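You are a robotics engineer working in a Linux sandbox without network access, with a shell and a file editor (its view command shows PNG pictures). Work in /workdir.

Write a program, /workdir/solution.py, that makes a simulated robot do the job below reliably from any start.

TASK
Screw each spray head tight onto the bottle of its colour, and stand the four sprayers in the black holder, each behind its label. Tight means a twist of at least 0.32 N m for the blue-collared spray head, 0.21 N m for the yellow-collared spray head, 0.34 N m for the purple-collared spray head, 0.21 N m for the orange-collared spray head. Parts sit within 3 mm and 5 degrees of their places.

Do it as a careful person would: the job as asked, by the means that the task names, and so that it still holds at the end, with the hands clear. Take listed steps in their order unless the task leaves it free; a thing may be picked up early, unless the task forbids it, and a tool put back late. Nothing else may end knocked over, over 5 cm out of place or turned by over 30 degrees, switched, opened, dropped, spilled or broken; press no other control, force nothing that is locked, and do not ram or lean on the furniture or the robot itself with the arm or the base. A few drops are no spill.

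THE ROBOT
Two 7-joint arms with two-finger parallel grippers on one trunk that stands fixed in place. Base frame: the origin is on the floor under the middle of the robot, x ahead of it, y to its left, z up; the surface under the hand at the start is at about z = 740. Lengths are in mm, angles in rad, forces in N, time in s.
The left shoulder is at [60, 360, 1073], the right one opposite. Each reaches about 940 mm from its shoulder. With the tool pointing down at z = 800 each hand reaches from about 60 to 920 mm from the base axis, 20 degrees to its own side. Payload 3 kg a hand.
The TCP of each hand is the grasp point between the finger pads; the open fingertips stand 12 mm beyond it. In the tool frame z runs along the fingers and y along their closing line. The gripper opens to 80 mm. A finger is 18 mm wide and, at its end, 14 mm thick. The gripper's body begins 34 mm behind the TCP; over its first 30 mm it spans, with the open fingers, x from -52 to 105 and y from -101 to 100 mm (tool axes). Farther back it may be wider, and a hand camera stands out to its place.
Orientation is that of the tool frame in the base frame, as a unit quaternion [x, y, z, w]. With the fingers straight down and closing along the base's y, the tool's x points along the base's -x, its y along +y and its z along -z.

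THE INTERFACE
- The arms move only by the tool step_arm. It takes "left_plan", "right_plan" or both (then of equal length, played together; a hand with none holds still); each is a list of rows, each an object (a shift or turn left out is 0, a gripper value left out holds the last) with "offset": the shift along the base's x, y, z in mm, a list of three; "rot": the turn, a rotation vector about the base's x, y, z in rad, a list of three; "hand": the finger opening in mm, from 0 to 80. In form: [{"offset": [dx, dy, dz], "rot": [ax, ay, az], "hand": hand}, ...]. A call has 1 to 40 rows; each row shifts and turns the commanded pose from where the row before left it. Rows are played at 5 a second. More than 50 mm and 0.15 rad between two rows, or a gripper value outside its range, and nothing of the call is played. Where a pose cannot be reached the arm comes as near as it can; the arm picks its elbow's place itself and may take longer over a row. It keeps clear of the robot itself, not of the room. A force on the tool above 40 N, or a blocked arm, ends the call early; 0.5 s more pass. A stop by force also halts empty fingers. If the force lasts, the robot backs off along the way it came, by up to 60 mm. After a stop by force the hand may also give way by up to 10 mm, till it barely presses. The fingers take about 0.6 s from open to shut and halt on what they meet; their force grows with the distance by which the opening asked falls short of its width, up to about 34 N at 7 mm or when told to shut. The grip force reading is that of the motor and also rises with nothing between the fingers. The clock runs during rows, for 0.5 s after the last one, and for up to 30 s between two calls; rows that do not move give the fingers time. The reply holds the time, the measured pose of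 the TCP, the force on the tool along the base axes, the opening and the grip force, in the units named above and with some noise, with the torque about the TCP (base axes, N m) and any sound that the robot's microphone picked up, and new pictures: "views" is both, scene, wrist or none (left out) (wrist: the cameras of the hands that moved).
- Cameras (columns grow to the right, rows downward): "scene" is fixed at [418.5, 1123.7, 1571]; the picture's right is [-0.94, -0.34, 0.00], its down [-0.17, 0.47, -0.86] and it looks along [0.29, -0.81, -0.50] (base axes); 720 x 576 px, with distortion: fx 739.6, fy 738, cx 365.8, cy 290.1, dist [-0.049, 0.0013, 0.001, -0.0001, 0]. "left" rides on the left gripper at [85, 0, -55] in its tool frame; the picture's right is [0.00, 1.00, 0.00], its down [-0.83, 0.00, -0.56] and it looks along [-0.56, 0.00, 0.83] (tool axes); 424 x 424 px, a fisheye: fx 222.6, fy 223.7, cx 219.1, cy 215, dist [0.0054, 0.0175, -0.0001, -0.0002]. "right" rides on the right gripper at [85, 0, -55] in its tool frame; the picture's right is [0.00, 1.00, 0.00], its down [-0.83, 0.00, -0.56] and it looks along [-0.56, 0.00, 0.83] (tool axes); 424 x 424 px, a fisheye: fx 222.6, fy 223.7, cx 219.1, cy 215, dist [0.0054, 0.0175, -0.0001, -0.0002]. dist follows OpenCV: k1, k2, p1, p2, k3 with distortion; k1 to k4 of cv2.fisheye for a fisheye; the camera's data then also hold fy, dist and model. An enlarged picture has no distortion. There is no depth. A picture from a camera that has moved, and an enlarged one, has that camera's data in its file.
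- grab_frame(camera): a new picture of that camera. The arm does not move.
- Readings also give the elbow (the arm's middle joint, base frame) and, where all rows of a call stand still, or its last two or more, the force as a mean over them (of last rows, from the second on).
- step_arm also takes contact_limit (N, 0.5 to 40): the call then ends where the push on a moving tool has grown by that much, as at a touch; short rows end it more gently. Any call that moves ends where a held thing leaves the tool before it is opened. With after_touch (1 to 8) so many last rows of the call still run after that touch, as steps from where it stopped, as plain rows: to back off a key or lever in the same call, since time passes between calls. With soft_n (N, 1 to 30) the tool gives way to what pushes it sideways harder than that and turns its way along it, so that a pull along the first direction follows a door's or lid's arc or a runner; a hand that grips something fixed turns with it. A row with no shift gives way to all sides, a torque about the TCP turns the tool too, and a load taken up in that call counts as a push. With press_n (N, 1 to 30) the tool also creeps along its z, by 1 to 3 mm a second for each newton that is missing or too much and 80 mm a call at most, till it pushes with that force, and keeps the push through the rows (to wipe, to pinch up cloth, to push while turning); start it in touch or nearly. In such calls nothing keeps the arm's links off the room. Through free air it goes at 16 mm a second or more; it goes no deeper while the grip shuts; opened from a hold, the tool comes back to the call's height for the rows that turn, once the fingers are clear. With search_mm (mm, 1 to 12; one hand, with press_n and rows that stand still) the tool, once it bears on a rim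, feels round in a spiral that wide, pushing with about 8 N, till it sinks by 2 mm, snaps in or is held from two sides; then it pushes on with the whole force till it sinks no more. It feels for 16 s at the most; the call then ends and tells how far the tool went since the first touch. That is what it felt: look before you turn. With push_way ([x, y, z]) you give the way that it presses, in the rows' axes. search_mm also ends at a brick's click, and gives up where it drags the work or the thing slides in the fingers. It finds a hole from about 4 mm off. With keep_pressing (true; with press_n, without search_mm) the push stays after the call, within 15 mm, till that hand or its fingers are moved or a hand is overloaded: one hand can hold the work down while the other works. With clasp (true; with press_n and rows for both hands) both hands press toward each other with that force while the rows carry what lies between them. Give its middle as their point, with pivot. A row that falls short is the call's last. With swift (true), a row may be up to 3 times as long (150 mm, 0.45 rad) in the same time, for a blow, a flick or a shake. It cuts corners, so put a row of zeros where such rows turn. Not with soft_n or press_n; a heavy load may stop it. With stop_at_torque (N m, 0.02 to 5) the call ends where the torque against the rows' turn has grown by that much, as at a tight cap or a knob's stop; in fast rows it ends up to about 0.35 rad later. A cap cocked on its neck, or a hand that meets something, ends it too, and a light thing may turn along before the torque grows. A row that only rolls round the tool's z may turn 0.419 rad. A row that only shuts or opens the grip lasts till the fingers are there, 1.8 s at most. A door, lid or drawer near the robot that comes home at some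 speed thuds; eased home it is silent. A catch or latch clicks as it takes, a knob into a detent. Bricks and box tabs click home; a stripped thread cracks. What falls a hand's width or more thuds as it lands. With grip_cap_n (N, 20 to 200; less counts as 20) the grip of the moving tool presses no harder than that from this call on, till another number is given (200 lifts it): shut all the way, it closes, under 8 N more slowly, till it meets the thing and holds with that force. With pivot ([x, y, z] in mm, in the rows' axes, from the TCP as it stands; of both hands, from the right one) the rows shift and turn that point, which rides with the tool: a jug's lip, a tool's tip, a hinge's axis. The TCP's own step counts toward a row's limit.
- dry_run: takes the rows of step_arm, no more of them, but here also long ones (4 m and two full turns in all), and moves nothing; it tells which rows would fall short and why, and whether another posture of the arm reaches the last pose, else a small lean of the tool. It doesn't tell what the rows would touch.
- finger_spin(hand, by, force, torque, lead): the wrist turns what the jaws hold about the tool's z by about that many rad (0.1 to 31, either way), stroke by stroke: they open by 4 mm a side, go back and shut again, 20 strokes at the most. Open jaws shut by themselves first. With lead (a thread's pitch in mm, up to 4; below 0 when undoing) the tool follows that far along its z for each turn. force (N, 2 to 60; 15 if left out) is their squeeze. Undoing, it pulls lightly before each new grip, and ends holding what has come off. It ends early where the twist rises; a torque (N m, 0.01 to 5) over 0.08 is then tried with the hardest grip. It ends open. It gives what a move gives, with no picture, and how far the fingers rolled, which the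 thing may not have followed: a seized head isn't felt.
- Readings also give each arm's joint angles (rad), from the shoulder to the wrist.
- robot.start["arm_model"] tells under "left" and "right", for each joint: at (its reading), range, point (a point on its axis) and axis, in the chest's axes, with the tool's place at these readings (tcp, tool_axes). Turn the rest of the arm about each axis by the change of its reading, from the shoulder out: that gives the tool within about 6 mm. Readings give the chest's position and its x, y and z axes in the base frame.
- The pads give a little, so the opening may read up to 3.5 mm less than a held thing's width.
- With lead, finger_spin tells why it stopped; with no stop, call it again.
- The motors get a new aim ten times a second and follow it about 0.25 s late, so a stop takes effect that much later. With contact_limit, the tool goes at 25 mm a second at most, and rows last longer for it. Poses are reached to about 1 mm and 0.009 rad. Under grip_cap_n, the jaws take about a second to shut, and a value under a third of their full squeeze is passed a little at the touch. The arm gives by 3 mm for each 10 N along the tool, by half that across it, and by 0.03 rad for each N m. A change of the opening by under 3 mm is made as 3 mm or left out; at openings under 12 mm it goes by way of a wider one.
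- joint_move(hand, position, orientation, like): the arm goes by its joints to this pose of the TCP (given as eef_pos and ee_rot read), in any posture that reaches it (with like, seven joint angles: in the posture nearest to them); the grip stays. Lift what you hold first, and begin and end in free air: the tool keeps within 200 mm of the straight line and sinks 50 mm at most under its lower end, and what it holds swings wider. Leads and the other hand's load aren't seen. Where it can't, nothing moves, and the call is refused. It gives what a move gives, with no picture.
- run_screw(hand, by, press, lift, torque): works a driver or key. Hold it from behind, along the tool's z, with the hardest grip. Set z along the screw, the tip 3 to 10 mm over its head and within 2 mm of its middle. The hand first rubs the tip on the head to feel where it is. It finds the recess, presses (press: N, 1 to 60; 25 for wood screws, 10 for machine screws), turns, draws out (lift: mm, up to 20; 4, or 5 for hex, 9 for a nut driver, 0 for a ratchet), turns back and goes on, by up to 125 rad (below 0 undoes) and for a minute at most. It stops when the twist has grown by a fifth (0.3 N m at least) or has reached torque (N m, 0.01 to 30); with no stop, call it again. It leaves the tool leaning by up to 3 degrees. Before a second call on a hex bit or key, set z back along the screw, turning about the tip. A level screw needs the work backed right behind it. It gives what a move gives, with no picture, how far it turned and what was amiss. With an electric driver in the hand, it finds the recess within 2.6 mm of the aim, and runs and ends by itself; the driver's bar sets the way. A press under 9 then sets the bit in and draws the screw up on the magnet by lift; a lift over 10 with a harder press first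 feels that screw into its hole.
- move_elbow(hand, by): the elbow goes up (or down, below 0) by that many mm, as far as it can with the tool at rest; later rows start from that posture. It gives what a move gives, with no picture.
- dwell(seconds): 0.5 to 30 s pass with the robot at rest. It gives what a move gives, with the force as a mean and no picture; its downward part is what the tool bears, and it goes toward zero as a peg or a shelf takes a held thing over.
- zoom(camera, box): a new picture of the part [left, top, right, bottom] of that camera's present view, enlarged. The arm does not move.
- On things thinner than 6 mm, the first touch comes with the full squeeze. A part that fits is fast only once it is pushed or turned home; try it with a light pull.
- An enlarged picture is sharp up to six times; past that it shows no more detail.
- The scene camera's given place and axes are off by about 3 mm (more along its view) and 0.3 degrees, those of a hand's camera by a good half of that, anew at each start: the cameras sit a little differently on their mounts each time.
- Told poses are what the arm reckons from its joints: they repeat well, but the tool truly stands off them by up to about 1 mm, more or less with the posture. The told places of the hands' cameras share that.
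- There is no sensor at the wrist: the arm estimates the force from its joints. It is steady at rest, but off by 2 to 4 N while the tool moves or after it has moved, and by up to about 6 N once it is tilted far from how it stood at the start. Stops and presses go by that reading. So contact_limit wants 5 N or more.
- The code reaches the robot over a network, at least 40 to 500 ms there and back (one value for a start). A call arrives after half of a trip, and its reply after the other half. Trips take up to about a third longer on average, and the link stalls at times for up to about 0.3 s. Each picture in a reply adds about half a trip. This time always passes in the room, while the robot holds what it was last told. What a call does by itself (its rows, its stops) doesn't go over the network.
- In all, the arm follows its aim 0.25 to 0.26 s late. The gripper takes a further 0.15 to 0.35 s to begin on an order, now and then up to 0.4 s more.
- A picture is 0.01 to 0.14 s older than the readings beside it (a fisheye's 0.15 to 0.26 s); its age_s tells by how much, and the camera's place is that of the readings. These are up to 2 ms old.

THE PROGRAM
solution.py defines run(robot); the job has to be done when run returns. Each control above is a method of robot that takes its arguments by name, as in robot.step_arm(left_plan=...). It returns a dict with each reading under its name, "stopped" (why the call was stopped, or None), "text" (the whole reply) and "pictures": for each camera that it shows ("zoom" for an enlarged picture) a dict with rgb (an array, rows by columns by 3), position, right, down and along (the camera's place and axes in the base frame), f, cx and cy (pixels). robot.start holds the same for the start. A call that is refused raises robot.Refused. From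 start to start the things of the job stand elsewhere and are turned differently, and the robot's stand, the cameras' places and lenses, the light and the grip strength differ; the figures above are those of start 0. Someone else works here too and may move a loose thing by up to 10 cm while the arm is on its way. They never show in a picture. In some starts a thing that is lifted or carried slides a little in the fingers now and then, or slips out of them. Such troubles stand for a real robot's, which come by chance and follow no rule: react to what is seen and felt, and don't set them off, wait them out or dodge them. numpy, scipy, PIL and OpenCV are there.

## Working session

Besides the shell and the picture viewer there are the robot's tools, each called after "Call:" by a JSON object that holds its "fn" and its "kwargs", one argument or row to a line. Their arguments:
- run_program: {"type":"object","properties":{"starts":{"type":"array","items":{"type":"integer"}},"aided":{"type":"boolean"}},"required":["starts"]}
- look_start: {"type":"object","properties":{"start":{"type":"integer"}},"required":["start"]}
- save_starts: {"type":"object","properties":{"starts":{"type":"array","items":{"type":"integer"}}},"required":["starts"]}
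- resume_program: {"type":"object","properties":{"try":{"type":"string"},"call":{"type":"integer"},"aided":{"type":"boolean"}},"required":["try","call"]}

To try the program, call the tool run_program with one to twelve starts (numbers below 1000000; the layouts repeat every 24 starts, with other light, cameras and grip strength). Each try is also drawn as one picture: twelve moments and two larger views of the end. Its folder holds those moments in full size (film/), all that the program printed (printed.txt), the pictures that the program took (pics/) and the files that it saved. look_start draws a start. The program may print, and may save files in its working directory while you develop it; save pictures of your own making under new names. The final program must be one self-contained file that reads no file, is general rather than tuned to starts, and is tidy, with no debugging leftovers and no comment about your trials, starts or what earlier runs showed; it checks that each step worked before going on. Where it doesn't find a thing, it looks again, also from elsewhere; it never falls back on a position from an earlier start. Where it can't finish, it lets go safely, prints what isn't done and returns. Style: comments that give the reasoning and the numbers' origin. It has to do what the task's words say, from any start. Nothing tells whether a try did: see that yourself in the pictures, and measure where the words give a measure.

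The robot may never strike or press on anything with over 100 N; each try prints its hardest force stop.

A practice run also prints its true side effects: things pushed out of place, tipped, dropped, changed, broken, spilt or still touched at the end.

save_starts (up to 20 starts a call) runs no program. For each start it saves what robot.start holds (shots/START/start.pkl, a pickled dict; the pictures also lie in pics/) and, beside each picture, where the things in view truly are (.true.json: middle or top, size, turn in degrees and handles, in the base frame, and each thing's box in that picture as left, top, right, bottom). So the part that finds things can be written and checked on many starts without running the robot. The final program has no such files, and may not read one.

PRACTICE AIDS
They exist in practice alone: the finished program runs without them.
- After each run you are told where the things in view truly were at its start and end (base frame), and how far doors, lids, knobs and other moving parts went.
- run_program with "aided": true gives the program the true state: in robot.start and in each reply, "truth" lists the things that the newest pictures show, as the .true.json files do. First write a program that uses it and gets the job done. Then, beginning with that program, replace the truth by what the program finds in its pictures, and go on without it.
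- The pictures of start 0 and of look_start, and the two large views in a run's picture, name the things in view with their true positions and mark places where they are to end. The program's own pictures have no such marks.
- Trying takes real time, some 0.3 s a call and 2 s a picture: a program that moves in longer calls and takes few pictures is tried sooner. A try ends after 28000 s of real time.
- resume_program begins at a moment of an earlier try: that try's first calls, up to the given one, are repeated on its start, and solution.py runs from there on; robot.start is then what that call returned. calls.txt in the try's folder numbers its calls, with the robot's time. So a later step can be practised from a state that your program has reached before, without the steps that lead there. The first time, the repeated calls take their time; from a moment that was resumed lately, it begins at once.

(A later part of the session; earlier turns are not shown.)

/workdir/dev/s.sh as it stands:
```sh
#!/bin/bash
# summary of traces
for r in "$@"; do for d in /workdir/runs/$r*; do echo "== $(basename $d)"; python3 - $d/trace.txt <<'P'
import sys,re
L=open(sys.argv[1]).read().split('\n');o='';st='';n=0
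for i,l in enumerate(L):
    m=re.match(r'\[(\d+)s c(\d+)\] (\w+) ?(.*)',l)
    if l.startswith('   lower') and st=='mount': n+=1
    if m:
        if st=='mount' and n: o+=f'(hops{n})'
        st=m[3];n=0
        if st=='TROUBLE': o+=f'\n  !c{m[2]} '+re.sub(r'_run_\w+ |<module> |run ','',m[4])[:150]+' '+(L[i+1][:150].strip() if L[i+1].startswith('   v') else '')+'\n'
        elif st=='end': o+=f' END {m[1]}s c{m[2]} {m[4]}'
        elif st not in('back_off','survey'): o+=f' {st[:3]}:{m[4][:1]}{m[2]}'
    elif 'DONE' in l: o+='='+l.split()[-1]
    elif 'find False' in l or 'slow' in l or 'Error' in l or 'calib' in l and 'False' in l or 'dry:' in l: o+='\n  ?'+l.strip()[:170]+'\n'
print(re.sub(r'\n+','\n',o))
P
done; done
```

Call:
{"fn": "run_program", "kwargs": {
  "starts": [1,2,3,6,10,12],
  "aided": true
}}

```text
start 1: the program ran to its end; ended at 1024 s after 600 calls; force stops 0; side effects: none; picture: runs/023_start1/film.png
truly, at the start (base frame, mm): blue bottle middle [650.0, 69.0, 809.0], turned -92.0 degrees; yellow bottle middle [549.0, -109.0, 811.0], turned -110.0 degrees; purple bottle middle [845.0, -19.0, 809.0], turned -108.0 degrees; orange bottle middle [524.0, 35.0, 811.0], turned -85.0 degrees; blue-collared spray head middle [767.0, -467.0, 760.0], turned -65.0 degrees; yellow-collared spray head middle [553.0, -535.0, 839.0], turned -90.0 degrees; purple-collared spray head middle [623.0, -535.0, 839.0], turned -90.0 degrees; orange-collared spray head middle [693.0, -535.0, 839.0], turned -90.0 degrees; yellow trigger middle [553.0, -507.0, 885.0], turned to -0.0 degrees (shut 0.0, open 20.0); price ticket middle [543.0, -885.0, 767.0], turned -90.0 degrees
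truly, at the end (base frame, mm): blue bottle middle [650.0, 69.0, 809.0], turned -92.0 degrees; yellow bottle middle [719.0, -186.0, 815.0], turned -128.0 degrees; purple bottle middle [718.0, -287.0, 813.0], turned 159.0 degrees; orange bottle middle [718.0, -388.0, 815.0], turned -94.0 degrees; blue-collared spray head middle [767.0, -467.0, 760.0], turned -65.0 degrees; yellow-collared spray head middle [736.0, -186.0, 846.0], turned -180.0 degrees; purple-collared spray head middle [735.0, -287.0, 843.0], turned -180.0 degrees; orange-collared spray head middle [736.0, -387.0, 846.0], turned -179.0 degrees; purple trigger middle [764.0, -287.0, 889.0], turned to -0.0 degrees (shut 0.0, open 20.0); orange trigger middle [764.0, -387.0, 892.0], turned to -0.0 degrees (shut 0.0, open 20.0); yellow trigger middle [764.0, -186.0, 892.0], turned to -0.0 degrees (shut 0.0, open 20.0); blue trigger middle [714.0, -461.0, 752.0], turned to -0.0 degrees (shut 0.0, open 20.0)
truly, parts that move: yellow trigger turns from 0 (shut) to 20 (open) degrees: -0 at the start, -0 to -0 on the way, -0 at the end; purple trigger turns from 0 (shut) to 20 (open) degrees: -0 at the start, -0 to -0 on the way, -0 at the end; orange trigger turns from 0 (shut) to 20 (open) degrees: -0 at the start, -0 to -0 on the way, -0 at the end; blue trigger turns from 0 (shut) to 20 (open) degrees: -0 at the start, -0 to -0 on the way, -0 at the end
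Looking again: the left hand missed the yellow sprayer
Looking again: the left hand missed the yellow sprayer
Looking again: the left hand missed the yellow sprayer
Not done: the blue sprayer

start 2: the program ran to its end; ended at 1127 s after 552 calls; force stops 0; side effects: washed orange head is still touched; picture: runs/023_start2/film.png
truly, at the start (base frame, mm): blue bottle middle [612.0, 102.0, 809.0], turned -108.0 degrees; yellow bottle middle [503.0, -117.0, 811.0], turned -83.0 degrees; purple bottle middle [835.0, 56.0, 809.0], turned -72.0 degrees; orange bottle middle [428.0, 51.0, 811.0], turned -95.0 degrees; blue-collared spray head middle [713.0, -485.0, 839.0], turned -90.0 degrees; yellow-collared spray head middle [503.0, -485.0, 839.0], turned -90.0 degrees; purple-collared spray head middle [574.0, -451.0, 766.0], turned 91.0 degrees; orange-collared spray head middle [643.0, -485.0, 839.0], turned -90.0 degrees; yellow trigger middle [503.0, -457.0, 885.0], turned to -0.0 degrees (shut 0.0, open 20.0); orange trigger middle [643.0, -457.0, 885.0], turned to -0.0 degrees (shut 0.0, open 20.0); blue trigger middle [713.0, -457.0, 885.0], turned to -0.0 degrees (shut 0.0, open 20.0)
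truly, at the end (base frame, mm): blue bottle middle [667.0, -37.0, 813.0], turned -147.0 degrees; yellow bottle middle [668.0, -138.0, 815.0], turned 95.0 degrees; purple bottle middle [835.0, 56.0, 809.0], turned -72.0 degrees; orange bottle middle [520.0, -288.0, 811.0], turned 9.0 degrees; blue-collared spray head middle [684.0, -37.0, 843.0], turned 180.0 degrees; yellow-collared spray head middle [685.0, -138.0, 846.0], turned -180.0 degrees; purple-collared spray head middle [574.0, -451.0, 766.0], turned 91.0 degrees; orange-collared spray head middle [535.0, -296.0, 842.0], turned 151.0 degrees; orange trigger middle [560.0, -310.0, 888.0], turned to -0.0 degrees (shut 0.0, open 20.0); yellow trigger middle [714.0, -138.0, 892.0], turned to -0.0 degrees (shut 0.0, open 20.0); blue trigger middle [712.0, -37.0, 889.0], turned to -0.0 degrees (shut 0.0, open 20.0); purple trigger middle [620.0, -480.0, 760.0], turned to -0.0 degrees (shut 0.0, open 20.0)
truly, parts that move: yellow trigger turns from 0 (shut) to 20 (open) degrees: -0 at the start, -0 to -0 on the way, -0 at the end; orange trigger turns from 0 (shut) to 20 (open) degrees: -0 at the start, -0 to -0 on the way, -0 at the end; blue trigger turns from 0 (shut) to 20 (open) degrees: -0 at the start, -0 to -0 on the way, -0 at the end; purple trigger turns from 0 (shut) to 20 (open) degrees: -0 at the start, -0 to -0 on the way, -0 at the end
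Looking again: the yellow bottle is not where it was
Looking again: the left hand does not get to its place
Looking again: the left hand missed the orange sprayer
Looking again: the left hand missed the orange sprayer
Looking again: the left hand missed the orange sprayer

start 3: the program ran to its end; ended at 1120 s after 609 calls; force stops 0; side effects: none; picture: runs/023_start3/film.png
truly, at the start (base frame, mm): blue bottle middle [714.0, 294.0, 809.0], turned -97.0 degrees; yellow bottle middle [543.0, 99.0, 811.0], turned -127.0 degrees; purple bottle middle [937.0, 274.0, 809.0], turned -46.0 degrees; orange bottle middle [593.0, 265.0, 811.0], turned 175.0 degrees; blue-collared spray head middle [813.0, -285.0, 839.0], turned -90.0 degrees; yellow-collared spray head middle [603.0, -285.0, 839.0], turned -90.0 degrees; purple-collared spray head middle [673.0, -285.0, 839.0], turned -90.0 degrees; orange-collared spray head middle [743.0, -285.0, 839.0], turned -90.0 degrees; purple trigger middle [673.0, -257.0, 885.0], turned to -0.0 degrees (shut 0.0, open 20.0); yellow trigger middle [603.0, -257.0, 885.0], turned to -0.0 degrees (shut 0.0, open 20.0); orange trigger middle [743.0, -257.0, 885.0], turned to -0.0 degrees (shut 0.0, open 20.0); blue trigger middle [813.0, -257.0, 885.0], turned to -0.0 degrees (shut 0.0, open 20.0)
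truly, at the end (base frame, mm): blue bottle middle [767.0, 163.0, 813.0], turned -138.0 degrees; yellow bottle middle [767.0, 62.0, 815.0], turned -130.0 degrees; purple bottle middle [767.0, -37.0, 813.0], turned 175.0 degrees; orange bottle middle [769.0, -138.0, 815.0], turned 143.0 degrees; blue-collared spray head middle [784.0, 163.0, 843.0], turned 180.0 degrees; yellow-collared spray head middle [784.0, 62.0, 846.0], turned -180.0 degrees; purple-collared spray head middle [785.0, -37.0, 843.0], turned 180.0 degrees; orange-collared spray head middle [786.0, -138.0, 846.0], turned 179.0 degrees; orange trigger middle [814.0, -138.0, 892.0], turned to -0.0 degrees (shut 0.0, open 20.0); blue trigger middle [812.0, 163.0, 889.0], turned to -0.0 degrees (shut 0.0, open 20.0); yellow trigger middle [812.0, 62.0, 892.0], turned to -0.0 degrees (shut 0.0, open 20.0); purple trigger middle [813.0, -37.0, 889.0], turned to -0.0 degrees (shut 0.0, open 20.0)
truly, parts that move: purple trigger turns from 0 (shut) to 20 (open) degrees: -0 at the start, -0 to -0 on the way, -0 at the end; yellow trigger turns from 0 (shut) to 20 (open) degrees: -0 at the start, -0 to -0 on the way, -0 at the end; orange trigger turns from 0 (shut) to 20 (open) degrees: -0 at the start, -0 to -0 on the way, -0 at the end; blue trigger turns from 0 (shut) to 20 (open) degrees: -0 at the start, -0 to -0 on the way, -0 at the end
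Looking again: the blue bottle is not where it was

start 6: the program ran to its end; ended at 1190 s after 630 calls; force stops 0; side effects: none; picture: runs/023_start6/film.png
truly, at the start (base frame, mm): blue bottle middle [617.0, 81.0, 809.0], turned -81.0 degrees; yellow bottle middle [482.0, -30.0, 811.0], turned -97.0 degrees; purple bottle middle [834.0, 55.0, 809.0], turned -53.0 degrees; orange bottle middle [475.0, 104.0, 811.0], turned -23.0 degrees; blue-collared spray head middle [713.0, -485.0, 839.0], turned -90.0 degrees; yellow-collared spray head middle [503.0, -485.0, 839.0], turned -90.0 degrees; purple-collared spray head middle [573.0, -485.0, 839.0], turned -90.0 degrees; orange-collared spray head middle [643.0, -485.0, 839.0], turned -90.0 degrees; yellow trigger middle [503.0, -457.0, 885.0], turned to -0.0 degrees (shut 0.0, open 20.0); purple trigger middle [573.0, -457.0, 885.0], turned to -0.0 degrees (shut 0.0, open 20.0); orange trigger middle [643.0, -457.0, 885.0], turned to -0.0 degrees (shut 0.0, open 20.0); blue trigger middle [713.0, -457.0, 885.0], turned to -0.0 degrees (shut 0.0, open 20.0)
truly, at the end (base frame, mm): blue bottle middle [666.0, -37.0, 813.0], turned 124.0 degrees; yellow bottle middle [669.0, -136.0, 815.0], turned 64.0 degrees; purple bottle middle [668.0, -238.0, 813.0], turned -107.0 degrees; orange bottle middle [667.0, -339.0, 815.0], turned 117.0 degrees; blue-collared spray head middle [683.0, -37.0, 843.0], turned 180.0 degrees; yellow-collared spray head middle [686.0, -136.0, 846.0], turned -180.0 degrees; purple-collared spray head middle [685.0, -238.0, 843.0], turned -180.0 degrees; orange-collared spray head middle [685.0, -339.0, 846.0], turned 179.0 degrees; orange trigger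 middle [713.0, -340.0, 892.0], turned to -0.0 degrees (shut 0.0, open 20.0); blue trigger middle [712.0, -37.0, 889.0], turned to -0.0 degrees (shut 0.0, open 20.0); yellow trigger middle [715.0, -136.0, 892.0], turned to -0.0 degrees (shut 0.0, open 20.0); purple trigger middle [713.0, -238.0, 889.0], turned to -0.0 degrees (shut 0.0, open 20.0)
truly, parts that move: yellow trigger turns from 0 (shut) to 20 (open) degrees: -0 at the start, -0 to -0 on the way, -0 at the end; purple trigger turns from 0 (shut) to 20 (open) degrees: -0 at the start, -0 to -0 on the way, -0 at the end; orange trigger turns from 0 (shut) to 20 (open) degrees: -0 at the start, -0 to -0 on the way, -0 at the end; blue trigger turns from 0 (shut) to 20 (open) degrees: -0 at the start, -0 to -0 on the way, -0 at the end
Looking again: the purple head slipped out of the right hand

start 10: the program ran to its end; ended at 381 s after 226 calls; force stops 0; side effects: none; picture: runs/023_start10/film.png
truly, at the start (base frame, mm): blue bottle middle [715.0, 301.0, 809.0], turned 3.0 degrees; yellow bottle middle [590.0, 85.0, 811.0], turned 177.0 degrees; purple bottle middle [941.0, 257.0, 809.0], turned -58.0 degrees; orange bottle middle [542.0, 234.0, 811.0], turned -94.0 degrees; blue-collared spray head middle [813.0, -285.0, 839.0], turned -90.0 degrees; yellow-collared spray head middle [616.0, -214.0, 764.0], turned -73.0 degrees; purple-collared spray head middle [673.0, -285.0, 839.0], turned -90.0 degrees; orange-collared spray head middle [743.0, -285.0, 839.0], turned -90.0 degrees; purple trigger middle [673.0, -257.0, 885.0], turned to -0.0 degrees (shut 0.0, open 20.0); orange trigger middle [743.0, -257.0, 885.0], turned to -0.0 degrees (shut 0.0, open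 20.0); blue trigger middle [813.0, -257.0, 885.0], turned to -0.0 degrees (shut 0.0, open 20.0); yellow trigger middle [565.0, -200.0, 755.0], turned to -0.0 degrees (shut 0.0, open 20.0)
truly, at the end (base frame, mm): blue bottle middle [534.0, -106.0, 809.0], turned -51.0 degrees; yellow bottle middle [590.0, 85.0, 811.0], turned 177.0 degrees; purple bottle middle [941.0, 257.0, 809.0], turned -58.0 degrees; orange bottle middle [768.0, -136.0, 815.0], turned -127.0 degrees; blue-collared spray head middle [526.0, -121.0, 841.0], turned 64.0 degrees; yellow-collared spray head middle [616.0, -214.0, 764.0], turned -73.0 degrees; purple-collared spray head middle [673.0, -285.0, 839.0], turned -90.0 degrees; orange-collared spray head middle [785.0, -137.0, 846.0], turned 180.0 degrees; blue trigger middle [513.0, -146.0, 888.0], turned to -0.0 degrees (shut 0.0, open 20.0); purple trigger middle [673.0, -257.0, 885.0], turned to -0.0 degrees (shut 0.0, open 20.0); yellow trigger middle [565.0, -200.0, 755.0], turned to -0.0 degrees (shut 0.0, open 20.0); orange trigger middle [813.0, -137.0, 892.0], turned to -0.0 degrees (shut 0.0, open 20.0)
truly, parts that move: purple trigger turns from 0 (shut) to 20 (open) degrees: -0 at the start, -0 to -0 on the way, -0 at the end; orange trigger turns from 0 (shut) to 20 (open) degrees: -0 at the start, -0 to -0 on the way, -0 at the end; blue trigger turns from 0 (shut) to 20 (open) degrees: -0 at the start, -0 to -0 on the way, -0 at the end; yellow trigger turns from 0 (shut) to 20 (open) degrees: -0 at the start, -0 to -0 on the way, -0 at the end
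Looking again: the right hand finds no way to [ 532. -107.  982.]
Looking again: the right hand finds no way to [ 605. -219. 1106.]
Looking again: the right hand finds no way to [ 605. -219. 1106.]
Looking again: the right hand finds no way to [ 605. -219. 1106.]
Looking again: the right hand finds no way to [ 605. -219. 1106.]

start 12: the program ran to its end; ended at 1108 s after 563 calls; force stops 0; side effects: none; picture: runs/023_start12/film.png
truly, at the start (base frame, mm): blue bottle middle [605.0, -6.0, 809.0], turned -176.0 degrees; yellow bottle middle [528.0, -214.0, 811.0], turned -109.0 degrees; purple bottle middle [836.0, -39.0, 809.0], turned -74.0 degrees; orange bottle middle [476.0, 8.0, 811.0], turned -94.0 degrees; blue-collared spray head middle [732.0, -579.0, 764.0], turned 146.0 degrees; yellow-collared spray head middle [503.0, -585.0, 839.0], turned -90.0 degrees; purple-collared spray head middle [573.0, -585.0, 839.0], turned -90.0 degrees; orange-collared spray head middle [643.0, -585.0, 839.0], turned -90.0 degrees; yellow trigger middle [503.0, -557.0, 885.0], turned to -0.0 degrees (shut 0.0, open 20.0); purple trigger middle [573.0, -557.0, 885.0], turned to -0.0 degrees (shut 0.0, open 20.0); orange trigger middle [643.0, -557.0, 885.0], turned to -0.0 degrees (shut 0.0, open 20.0)
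truly, at the end (base frame, mm): blue bottle middle [605.0, -6.0, 809.0], turned -176.0 degrees; yellow bottle middle [669.0, -237.0, 815.0], turned 63.0 degrees; purple bottle middle [668.0, -339.0, 813.0], turned 10.0 degrees; orange bottle middle [668.0, -437.0, 815.0], turned 31.0 degrees; blue-collared spray head middle [732.0, -579.0, 764.0], turned 146.0 degrees; yellow-collared spray head middle [686.0, -237.0, 846.0], turned 180.0 degrees; purple-collared spray head middle [685.0, -338.0, 843.0], turned -180.0 degrees; orange-collared spray head middle [685.0, -437.0, 846.0], turned 178.0 degrees; purple trigger middle [714.0, -338.0, 889.0], turned to -0.0 degrees (shut 0.0, open 20.0); orange trigger middle [713.0, -438.0, 892.0], turned to -0.0 degrees (shut 0.0, open 20.0); yellow trigger middle [715.0, -237.0, 892.0], turned to -0.0 degrees (shut 0.0, open 20.0); blue trigger middle [781.0, -557.0, 755.0], turned to -0.0 degrees (shut 0.0, open 20.0)
truly, parts that move: yellow trigger turns from 0 (shut) to 20 (open) degrees: -0 at the start, -0 to -0 on the way, -0 at the end; purple trigger turns from 0 (shut) to 20 (open) degrees: -0 at the start, -0 to -0 on the way, -0 at the end; orange trigger turns from 0 (shut) to 20 (open) degrees: -0 at the start, -0 to -0 on the way, -0 at the end; blue trigger turns from 0 (shut) to 20 (open) degrees: -0 at the start, -0 to -0 on the way, -0 at the end
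Looking again: the left hand missed the yellow sprayer
Looking again: the left hand missed the orange sprayer
Looking again: the left hand missed the orange sprayer
Not done: the blue sprayer
```

```bash
cd /workdir; dev/s.sh 023
```

```text
== 023_start1

  ?v5 c26 find False blue head None q0.00
 sta:y48 mou:y68(hops1) scr:y96
  !c134 the left hand missed the yellow sprayer < make screw close_in 
 sta:y145 scr:y145
  !c182 the left hand missed the yellow sprayer < make screw close_in 
 sta:y193 scr:y193
  !c220 the left hand missed the yellow sprayer < make screw close_in 
 sta:o231 mou:o249(hops1) scr:o276 she:o328=1.50 she:o356=0.70 sta:y373 scr:y373 she:y400=1.41 sta:p432 mou:p452(hops4) scr:p497 she:p552=1.62 she:p583=0.76 END 1024s c600 real 1115s cpu 76s
== 023_start10
 sta:o32 mou:o52(hops1) scr:o78 she:o150=1.03 sta:b177 mou:b196(hops1) scr:b222
  !c226 the right hand finds no way to [ 532. -107.  982.] < screw run_down regrip take close_in travel 
  !c226 the right hand finds no way to [ 605. -219. 1106.] < survey travel 
  !c226 the right hand finds no way to [ 605. -219. 1106.] < survey travel 
  !c226 the right hand finds no way to [ 605. -219. 1106.] < survey travel 
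  !c226 the right hand finds no way to [ 605. -219. 1106.] < survey travel 
  !c226 the right hand finds no way to [ 605. -219. 1106.] < survey travel 
 END 381s c226 real 486s cpu 36s
== 023_start12
 sta:y32 mou:y50(hops1) scr:y79
  !c126 the left hand missed the yellow sprayer < make screw close_in 
 sta:y137 scr:y137 she:y187=1.10 sta:o217 mou:o237(hops1) scr:o265
  !c310 the left hand missed the orange sprayer < make screw close_in 
 sta:o321 scr:o321
  !c338 the left hand missed the orange sprayer < make screw close_in 
 sta:o349 scr:o349 she:o379=1.54 she:o409=0.93 sta:p428 mou:p449(hops1) scr:p477 she:p534=1.18 END 1107s c563 real 1156s cpu 59s
== 023_start2
 sta:y29
  !c37 the yellow bottle is not where it was < stand_for_work transfer take close_in measure v9 c37 r yellow bottle (500.3,-118.0,-0.1) a-121 l0.0 q0.00 eb[57.3,43.0,0.1] y-85 t0
 sta:y49 mou:y49(hops1) scr:y80 she:y145=0.62 sta:o177 mou:o197(hops1) scr:o227
  !c275 the left hand does not get to its place < make screw close_in travel move 
 sta:o286 scr:o286
  !c324 the left hand missed the orange sprayer < make screw close_in 
 sta:o335 scr:o335
  !c354 the left hand missed the orange sprayer < make screw close_in 
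 sta:b365 mou:b384(hops1) scr:b412 she:b469=0.85 sta:o498 scr:o498
  !c525 the left hand missed the orange sprayer < make screw close_in 
 sta:o536 scr:o536
  !c552 the left hand does not get to its place < make screw close_in travel move 
 END 1127s c552 real 1134s cpu 54s
== 023_start3

  ?v5 c29 find False blue head None q0.24
 sta:y48 mou:y68(hops3) scr:y109 she:y160=1.14 sta:o190 mou:o208(hops1) scr:o235 she:o289=0.87 sta:b319
  !c327 the blue bottle is not where it was < stand_for_work transfer take close_in measure v42 c327 l blue bottle (709.9,291.9,-0.1) a-105 l0.0 q0.02 eb[48.9,-2.1,0.7] y-95 t0
 sta:b341 mou:b359(hops1) scr:b385 she:b439=1.23 sta:p471 mou:p490(hops1) scr:p515 she:p569=0.86 END 1119s c609 real 1206s cpu 73s
== 023_start6
 sta:y29 mou:y47(hops1) scr:y76 she:y140=1.49 sta:b172 mou:b193(hops1) scr:b220 she:b283=1.34 sta:o314 mou:o334(hops1) scr:o362 she:o424=1.39 sta:p456 mou:p475
  !c486 the purple head slipped out of the right hand < mount fetch lift_out move follow play 
 sta:p499 mou:p499(hops2) scr:p533 she:p591=1.19 END 1189s c630 real 1260s cpu 62s
```

```bash
cd /workdir && ls && wc -l src/* dev/* && cat build.sh && cat src/00_doc.py src/10_geometry.py src/20_shapes.py
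```

```text
__pycache__
build.sh
dev
geo.py
pics
runs
shots
solution.py
src
start0
tab.py
    10 src/00_doc.py
    98 src/10_geometry.py
   184 src/20_shapes.py
   110 src/25_things.py
   319 src/30_vision.py
   222 src/40_planning.py
   344 src/50_cell.py
   529 src/60_job.py
    78 dev/base0.py
    33 dev/bench.py
    31 dev/colstat.py
    88 dev/debug.py
    34 dev/e1.py
    16 dev/e10.py
    10 dev/e11.py
    43 dev/e2.py
    15 dev/e3.py
    28 dev/e4.py
    27 dev/e5.py
    31 dev/e6.py
     7 dev/e7.py
     9 dev/e8.py
    23 dev/e9.py
     8 dev/ed.py
    27 dev/fit_holder.py
    24 dev/kin0.py
     6 dev/last.py
     2 dev/last.sh
   117 dev/lib.py
    22 dev/mk.py
     8 dev/mont.py
    12 dev/q.py
    22 dev/rect.py
    19 dev/s.sh
     3 dev/t.sh
     2 dev/tr.py
    11 dev/tw.py
  2572 total
#!/bin/bash
cd /workdir
if [ "$1" = final ]; then cat src/*.py > solution.py; else cat src/*.py dev/debug.py $2 > solution.py; echo "MAX_TROUBLES=${1:-2}" >> solution.py; fi
python3 -m py_compile solution.py && wc -l solution.py
"""Screw four spray heads onto their bottles and stand the sprayers in the holder.

For each colour: the bottle is set on a free spot in front of the holder; the head is taken from
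the rack (or picked up where it lies) and its tube is fed into the bottle; the right hand runs the
thread down; the left hand holds the bottle while the right one tightens; and the sprayer is stood
in the cup behind its label. Things are found by fitting the outlines of their shapes to the
pictures, and every step is checked by sight or by feel. After a mishap the robot looks over the
bench again and goes on from what it finds.
"""

import itertools
from collections import namedtuple
from functools import lru_cache

import cv2
import numpy as np
from scipy.spatial import ConvexHull
from scipy.spatial.transform import Rotation

DEG = np.pi / 180
TABLE = 740.0  # height of the table top, from the robot's description
HANDS = ("left", "right")
OTHER = {"left": "right", "right": "left"}
TIGHT = {"blue": 0.32, "yellow": 0.21, "purple": 0.34, "orange": 0.21}  # N m, from the task
COLOURS = tuple(TIGHT)
RANDOM = np.random.default_rng(0)


class Trouble(Exception):
    """A step did not work out; the caller looks again and tries anew."""


# ---------------------------------------------------------------------------------------------
# Poses: 4 x 4 matrices, in mm and rad
# ---------------------------------------------------------------------------------------------

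def motion(twist):
    """The pose (or stack of poses) that is given by a shift and a rotation vector."""
    twist = np.asarray(twist, float)
    pose = np.zeros(twist.shape[:-1] + (4, 4))
    turned = Rotation.from_rotvec(twist[..., 3:].reshape(-1, 3)).as_matrix()
    pose[..., :3, :3] = turned.reshape(twist.shape[:-1] + (3, 3))
    pose[..., :3, 3] = twist[..., :3]
    pose[..., 3, 3] = 1
    return pose


def shift(x=0.0, y=0.0, z=0.0):
    return motion([x, y, z, 0, 0, 0])


def turn(x=0.0, y=0.0, z=0.0):
    return motion([0, 0, 0, x, y, z])


def turn_about(point, angle):
    """A turn about the vertical through a point."""
    return shift(*point) @ turn(z=angle) @ shift(*-np.asarray(point))


def inverse(pose):
    return np.linalg.inv(pose)


def apply(pose, points):
    return np.asarray(points) @ pose[:3, :3].T + pose[:3, 3]


def place(pose):
    return pose[..., :3, 3]


def heading(pose):
    return np.arctan2(pose[1, 0], pose[0, 0])


def lean(pose):
    """The angle between a pose's z and the vertical."""
    return np.arccos(np.clip(pose[2, 2], -1, 1))


def length(vectors):
    return np.linalg.norm(vectors, axis=-1)


def wrap(angle):
    return (angle + np.pi) % (2 * np.pi) - np.pi


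def difference(start, end):
    """The shift and the rotation vector, in base axes, that lead from one pose to another."""
    turned = end[..., :3, :3] @ np.swapaxes(start[..., :3, :3], -1, -2)
    return np.concatenate([place(end) - place(start), Rotation.from_matrix(turned).as_rotvec()], -1)


def advanced(start, twist):
    """The counterpart of difference: the pose(s) that a twist in base axes leads to."""
    end = motion(twist)
    end[..., :3, :3] = end[..., :3, :3] @ start[..., :3, :3]
    end[..., :3, 3] += place(start)
    return end


def line(start, end, step, angle):
    """Evenly spaced poses after start, up to end, at most step mm and angle rad apart."""
    twist = difference(start, end)
    count = max(1, int(np.ceil(max(length(twist[:3]) / step, length(twist[3:]) / angle))))
    return advanced(start, np.arange(1, count + 1)[:, None] / count * twist)


# ---------------------------------------------------------------------------------------------
# Shapes. Everything is made of convex parts, which serve both for matching outlines in the
# pictures and for keeping clear. Sizes are in mm, measured in enlarged pictures of the things.
# ---------------------------------------------------------------------------------------------

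class Part:
    """A convex piece. Its tint is the colour by which it is recognised, if any."""

    def __init__(self, corners, tint=None):
        corners = np.asarray(corners, float)
        hull = ConvexHull(corners)
        self.tint = tint
        self.corners = corners[hull.vertices]
        self.triangles = corners[hull.simplices]
        self.planes = np.unique(hull.equations.round(4), axis=0)
        self.low, self.high = corners.min(0), corners.max(0)

    def distance(self, points):
        """Signed distance of points; beyond an edge it comes out short, which is the safe side."""
        return (points @ self.planes[:, :3].T + self.planes[:, 3]).max(1)

    def entry(self, eye, points):
        """Where the rays from eye through points enter the part: 1 at the point, inf if never."""
        height = self.planes[:, :3] @ eye + self.planes[:, 3]
        rate = (points - eye) @ self.planes[:, :3].T + 1e-9
        share = -height / rate
        first = np.where(rate < 0, share, 0).max(1)
        last = np.where(rate > 0, share, np.inf).min(1)
        return np.where(first < last, first, np.inf)

    @lru_cache(maxsize=None)
    def skin(self, spacing):
        """Points all over the surface, about this far apart."""
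        points = []
        for a, b, c in self.triangles:
            count = int(2 * length(np.array([a - b, b - c, c - a])).max() / spacing) + 1
            u, v = np.mgrid[:count + 1, :count + 1].reshape(2, -1, 1) / count
            points.append((a + u * (b - a) + v * (c - a))[(u + v).ravel() <= 1])
        points = np.vstack([self.corners] + points)
        return points[np.unique(np.round(points / spacing), axis=0, return_index=True)[1]]


def block(xs, ys, zs, tint=None):
    return Part(list(itertools.product(xs, ys, zs)), tint)


def slab(outline, width, tint=None):
    """A part with this (x, z) outline, centred on y = 0."""
    return Part([(x, side * width / 2, z) for x, z in outline for side in (-1, 1)], tint)


def lathed(profile, tint=None, pose=np.eye(4), sides=32):
    """A round part with this (z, radius) profile."""
    angles = np.arange(sides) * 2 * np.pi / sides
    widen = 1 + (np.pi / sides) ** 2 / 6  # gives the polygon the mean width of the circle
    rings = [(widen * r * np.cos(a), widen * r * np.sin(a), z) for z, r in profile for a in angles]
    return Part(apply(pose, rings), tint)


class Thing:
    """Convex parts that move together. The pose is None while the thing has not been found."""

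    def __init__(self, name, parts, pose=None):
        self.name, self.parts, self.pose = name, list(parts), pose

    def bounds(self):
        return (np.min([part.low for part in self.parts], 0),
                np.max([part.high for part in self.parts], 0))

    def skin(self, spacing=4):
        return np.vstack([part.skin(spacing) for part in self.parts])

    def ball(self):
        """The middle and the radius of a ball round the tinted parts."""
        corners = np.vstack([part.corners for part in self.parts if part.tint])
        middle = (corners.min(0) + corners.max(0)) / 2
        return apply(self.pose, middle), length(corners - middle).max()


TUBE = [(0, 0, 0), (0.8, 0, -65), (5, 0, -117)]


def head_parts(colour):
    """Origin in the middle of the collar's lower edge, z up its axis, x towards the nozzle.

    Collar, nozzle and trigger (in three pieces) have the colour; top, neck, pump and tube do not.
    """
    parts = [
        lathed([(0, 16.2), (0.8, 17), (14.2, 17), (15, 16.2)], colour),
        lathed([(47.4, 7.7), (60.6, 7), (64.5, 4.3)], colour, shift(z=50) @ turn(y=90 * DEG), 16),
        slab([(33.5, 41.5), (45.7, 41.5), (48.3, 24.5), (34.3, 17.7)], 10.5, colour),
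        slab([(48.3, 24.5), (34.3, 17.7), (46.8, 5.5), (54.3, 5.5)], 10.5, colour),
        slab([(46.8, 5.5), (54.3, 5.5), (61, -10.7), (57.2, -12.1)], 10.5, colour),
        slab([(-30, 44), (-31, 48.3), (-15, 57.3), (17, 61), (46.5, 57.5), (46.5, 42)], 14.4),
        lathed([(15, 13.5), (18.5, 13.5), (38, 7)], sides=12),
        slab([(-9, 25), (8, 25), (33, 29), (33, 42), (-14, 44)], 10),
    ]
    square = np.array([(1.8, 0, 0), (0, 1.8, 0), (-1.8, 0, 0), (0, -1.8, 0)])
    return parts + [Part(np.vstack([square + a, square + b])) for a, b in zip(TUBE, TUBE[1:])]


SMOOTH = [(0, 32), (2, 37), (6, 40), (15, 41), (25, 40.8), (40, 39.6), (60, 36.7), (80, 32.5),
          (95, 28.6), (110, 23.7), (120, 18.6), (126.4, 13.3), (142.5, 13.3)]
FLUTED = [(0, 28), (3, 33), (8, 36.2), (20, 38.9), (40, 39.4), (60, 38), (80, 33.9), (100, 27.1),
          (115, 19.1), (123.8, 13.3), (139.5, 13.3)]
PROFILES = {"yellow": SMOOTH, "orange": SMOOTH, "blue": FLUTED, "purple": FLUTED}


def bottle_parts(colour):
    """Origin in the middle of the foot."""
    return [lathed(PROFILES[colour][:-1], colour), lathed(PROFILES[colour][-2:], colour)]


CUP_PITCH = 100.0
CUP_YS = CUP_PITCH * np.arange(-1.5, 2)
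CUP_FLOOR = 4.0
LABEL_X = -55.2


def holder_parts(labels=()):
    """Origin on the table between the middle cups, y along the row, labels towards -x."""
    parts = [lathed([(0, 47.8), (30, 47.8)], "black", shift(y=y), 48) for y in CUP_YS]
    parts.append(block((LABEL_X, LABEL_X + 3), (-200, 200), (0, 34), "black"))
    parts.append(block((LABEL_X, 49.8), (-200, 200), (0, CUP_FLOOR), "black"))
    for y, colour in zip(CUP_YS, labels):
        parts.append(block((LABEL_X - 0.3, LABEL_X - 0.1), (y - 40, y + 40), (6.5, 30.5), colour))
    return parts


RING_PITCH = 70.0
RING_XS = RING_PITCH * np.arange(-1.5, 2)
RING_FLOOR = 127.0


def rack_parts():
    """Origin on the table under the middle of the beam, x along it."""
    parts = [block((-140, 140), (-30, 30), (0, 5)), block((-138, 138), (-8, 8), (120, 126))]
    parts += [block((x - 3, x + 3), (-8, 8), (0, 126)) for x in (-135, 135)]
    return parts + [lathed([(121, 21), (137, 21)], pose=shift(x), sides=16) for x in RING_XS]


# The bench top in the holder's frame, as its two corners. A wall rises from its far edge.
BENCH = np.array([(-300, -365, 0), (228, 335, 0)])


def room_parts():
    """The table tops, the wall, and what stands on the tables either side, in the holder's frame."""
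    (_, right, _), (far, left, _) = BENCH
    return [block((-700, far), (-1500, 1500), (-100, 0)),
            block((far - 5, far + 200), (-1500, 1500), (-100, 1500)),
            block((-700, far), (left + 40, 1500), (0, 90)),
            block((-700, far), (-1500, right - 150), (0, 260)),
            block((40, far), (-1500, right - 10), (0, 30))]


@lru_cache
def finger_parts(opening):
    """The two fingers in the tool frame."""
    parts = []
    for side in (-1, 1):
        face = opening / 2
        parts.append(block((-9, 9), (side * face, side * (face + 14)), (-9, 12)))
        parts.append(Part([(x, side * (face + y), z) for x in (-10.5, 10.5)
                           for y, z in ((3, -9), (14, -9), (26, -27), (26, -37), (0, -37))]))
    return parts


# The black pads of the open fingers, on which the hand's camera is calibrated.
PAD_PARTS = [Part([(side_x * x, side_y * y, z) for side_x in (-1, 1) for y in (40.2, 49.2)
                   for x, z in ((9.2, -5), (9.2, 9.2), (6.7, 11.7))], "black") for side_y in (-1, 1)]

# The rest of the hand in the tool frame: palm, box on its back, camera, camera stalk, flange
# with the bump and the plug on its sides, and wrist.
HAND_PARTS = [
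    block((-20, 20), (-101, 101), (-110, -35)),
    block((-52, -20), (-18, 18), (-100, -48)),
    block((74, 112), (-14, 14), (-87, -49)),
    slab([(20, -90), (20, -108), (93, -87), (80, -68)], 28),
    lathed([(-295, 46), (-100, 46)], sides=16),
    lathed([(-162, 32), (-112, 32)], pose=shift(48, 48), sides=8),
    block((-20, 20), (-75, -40), (-160, -110)),
]
```

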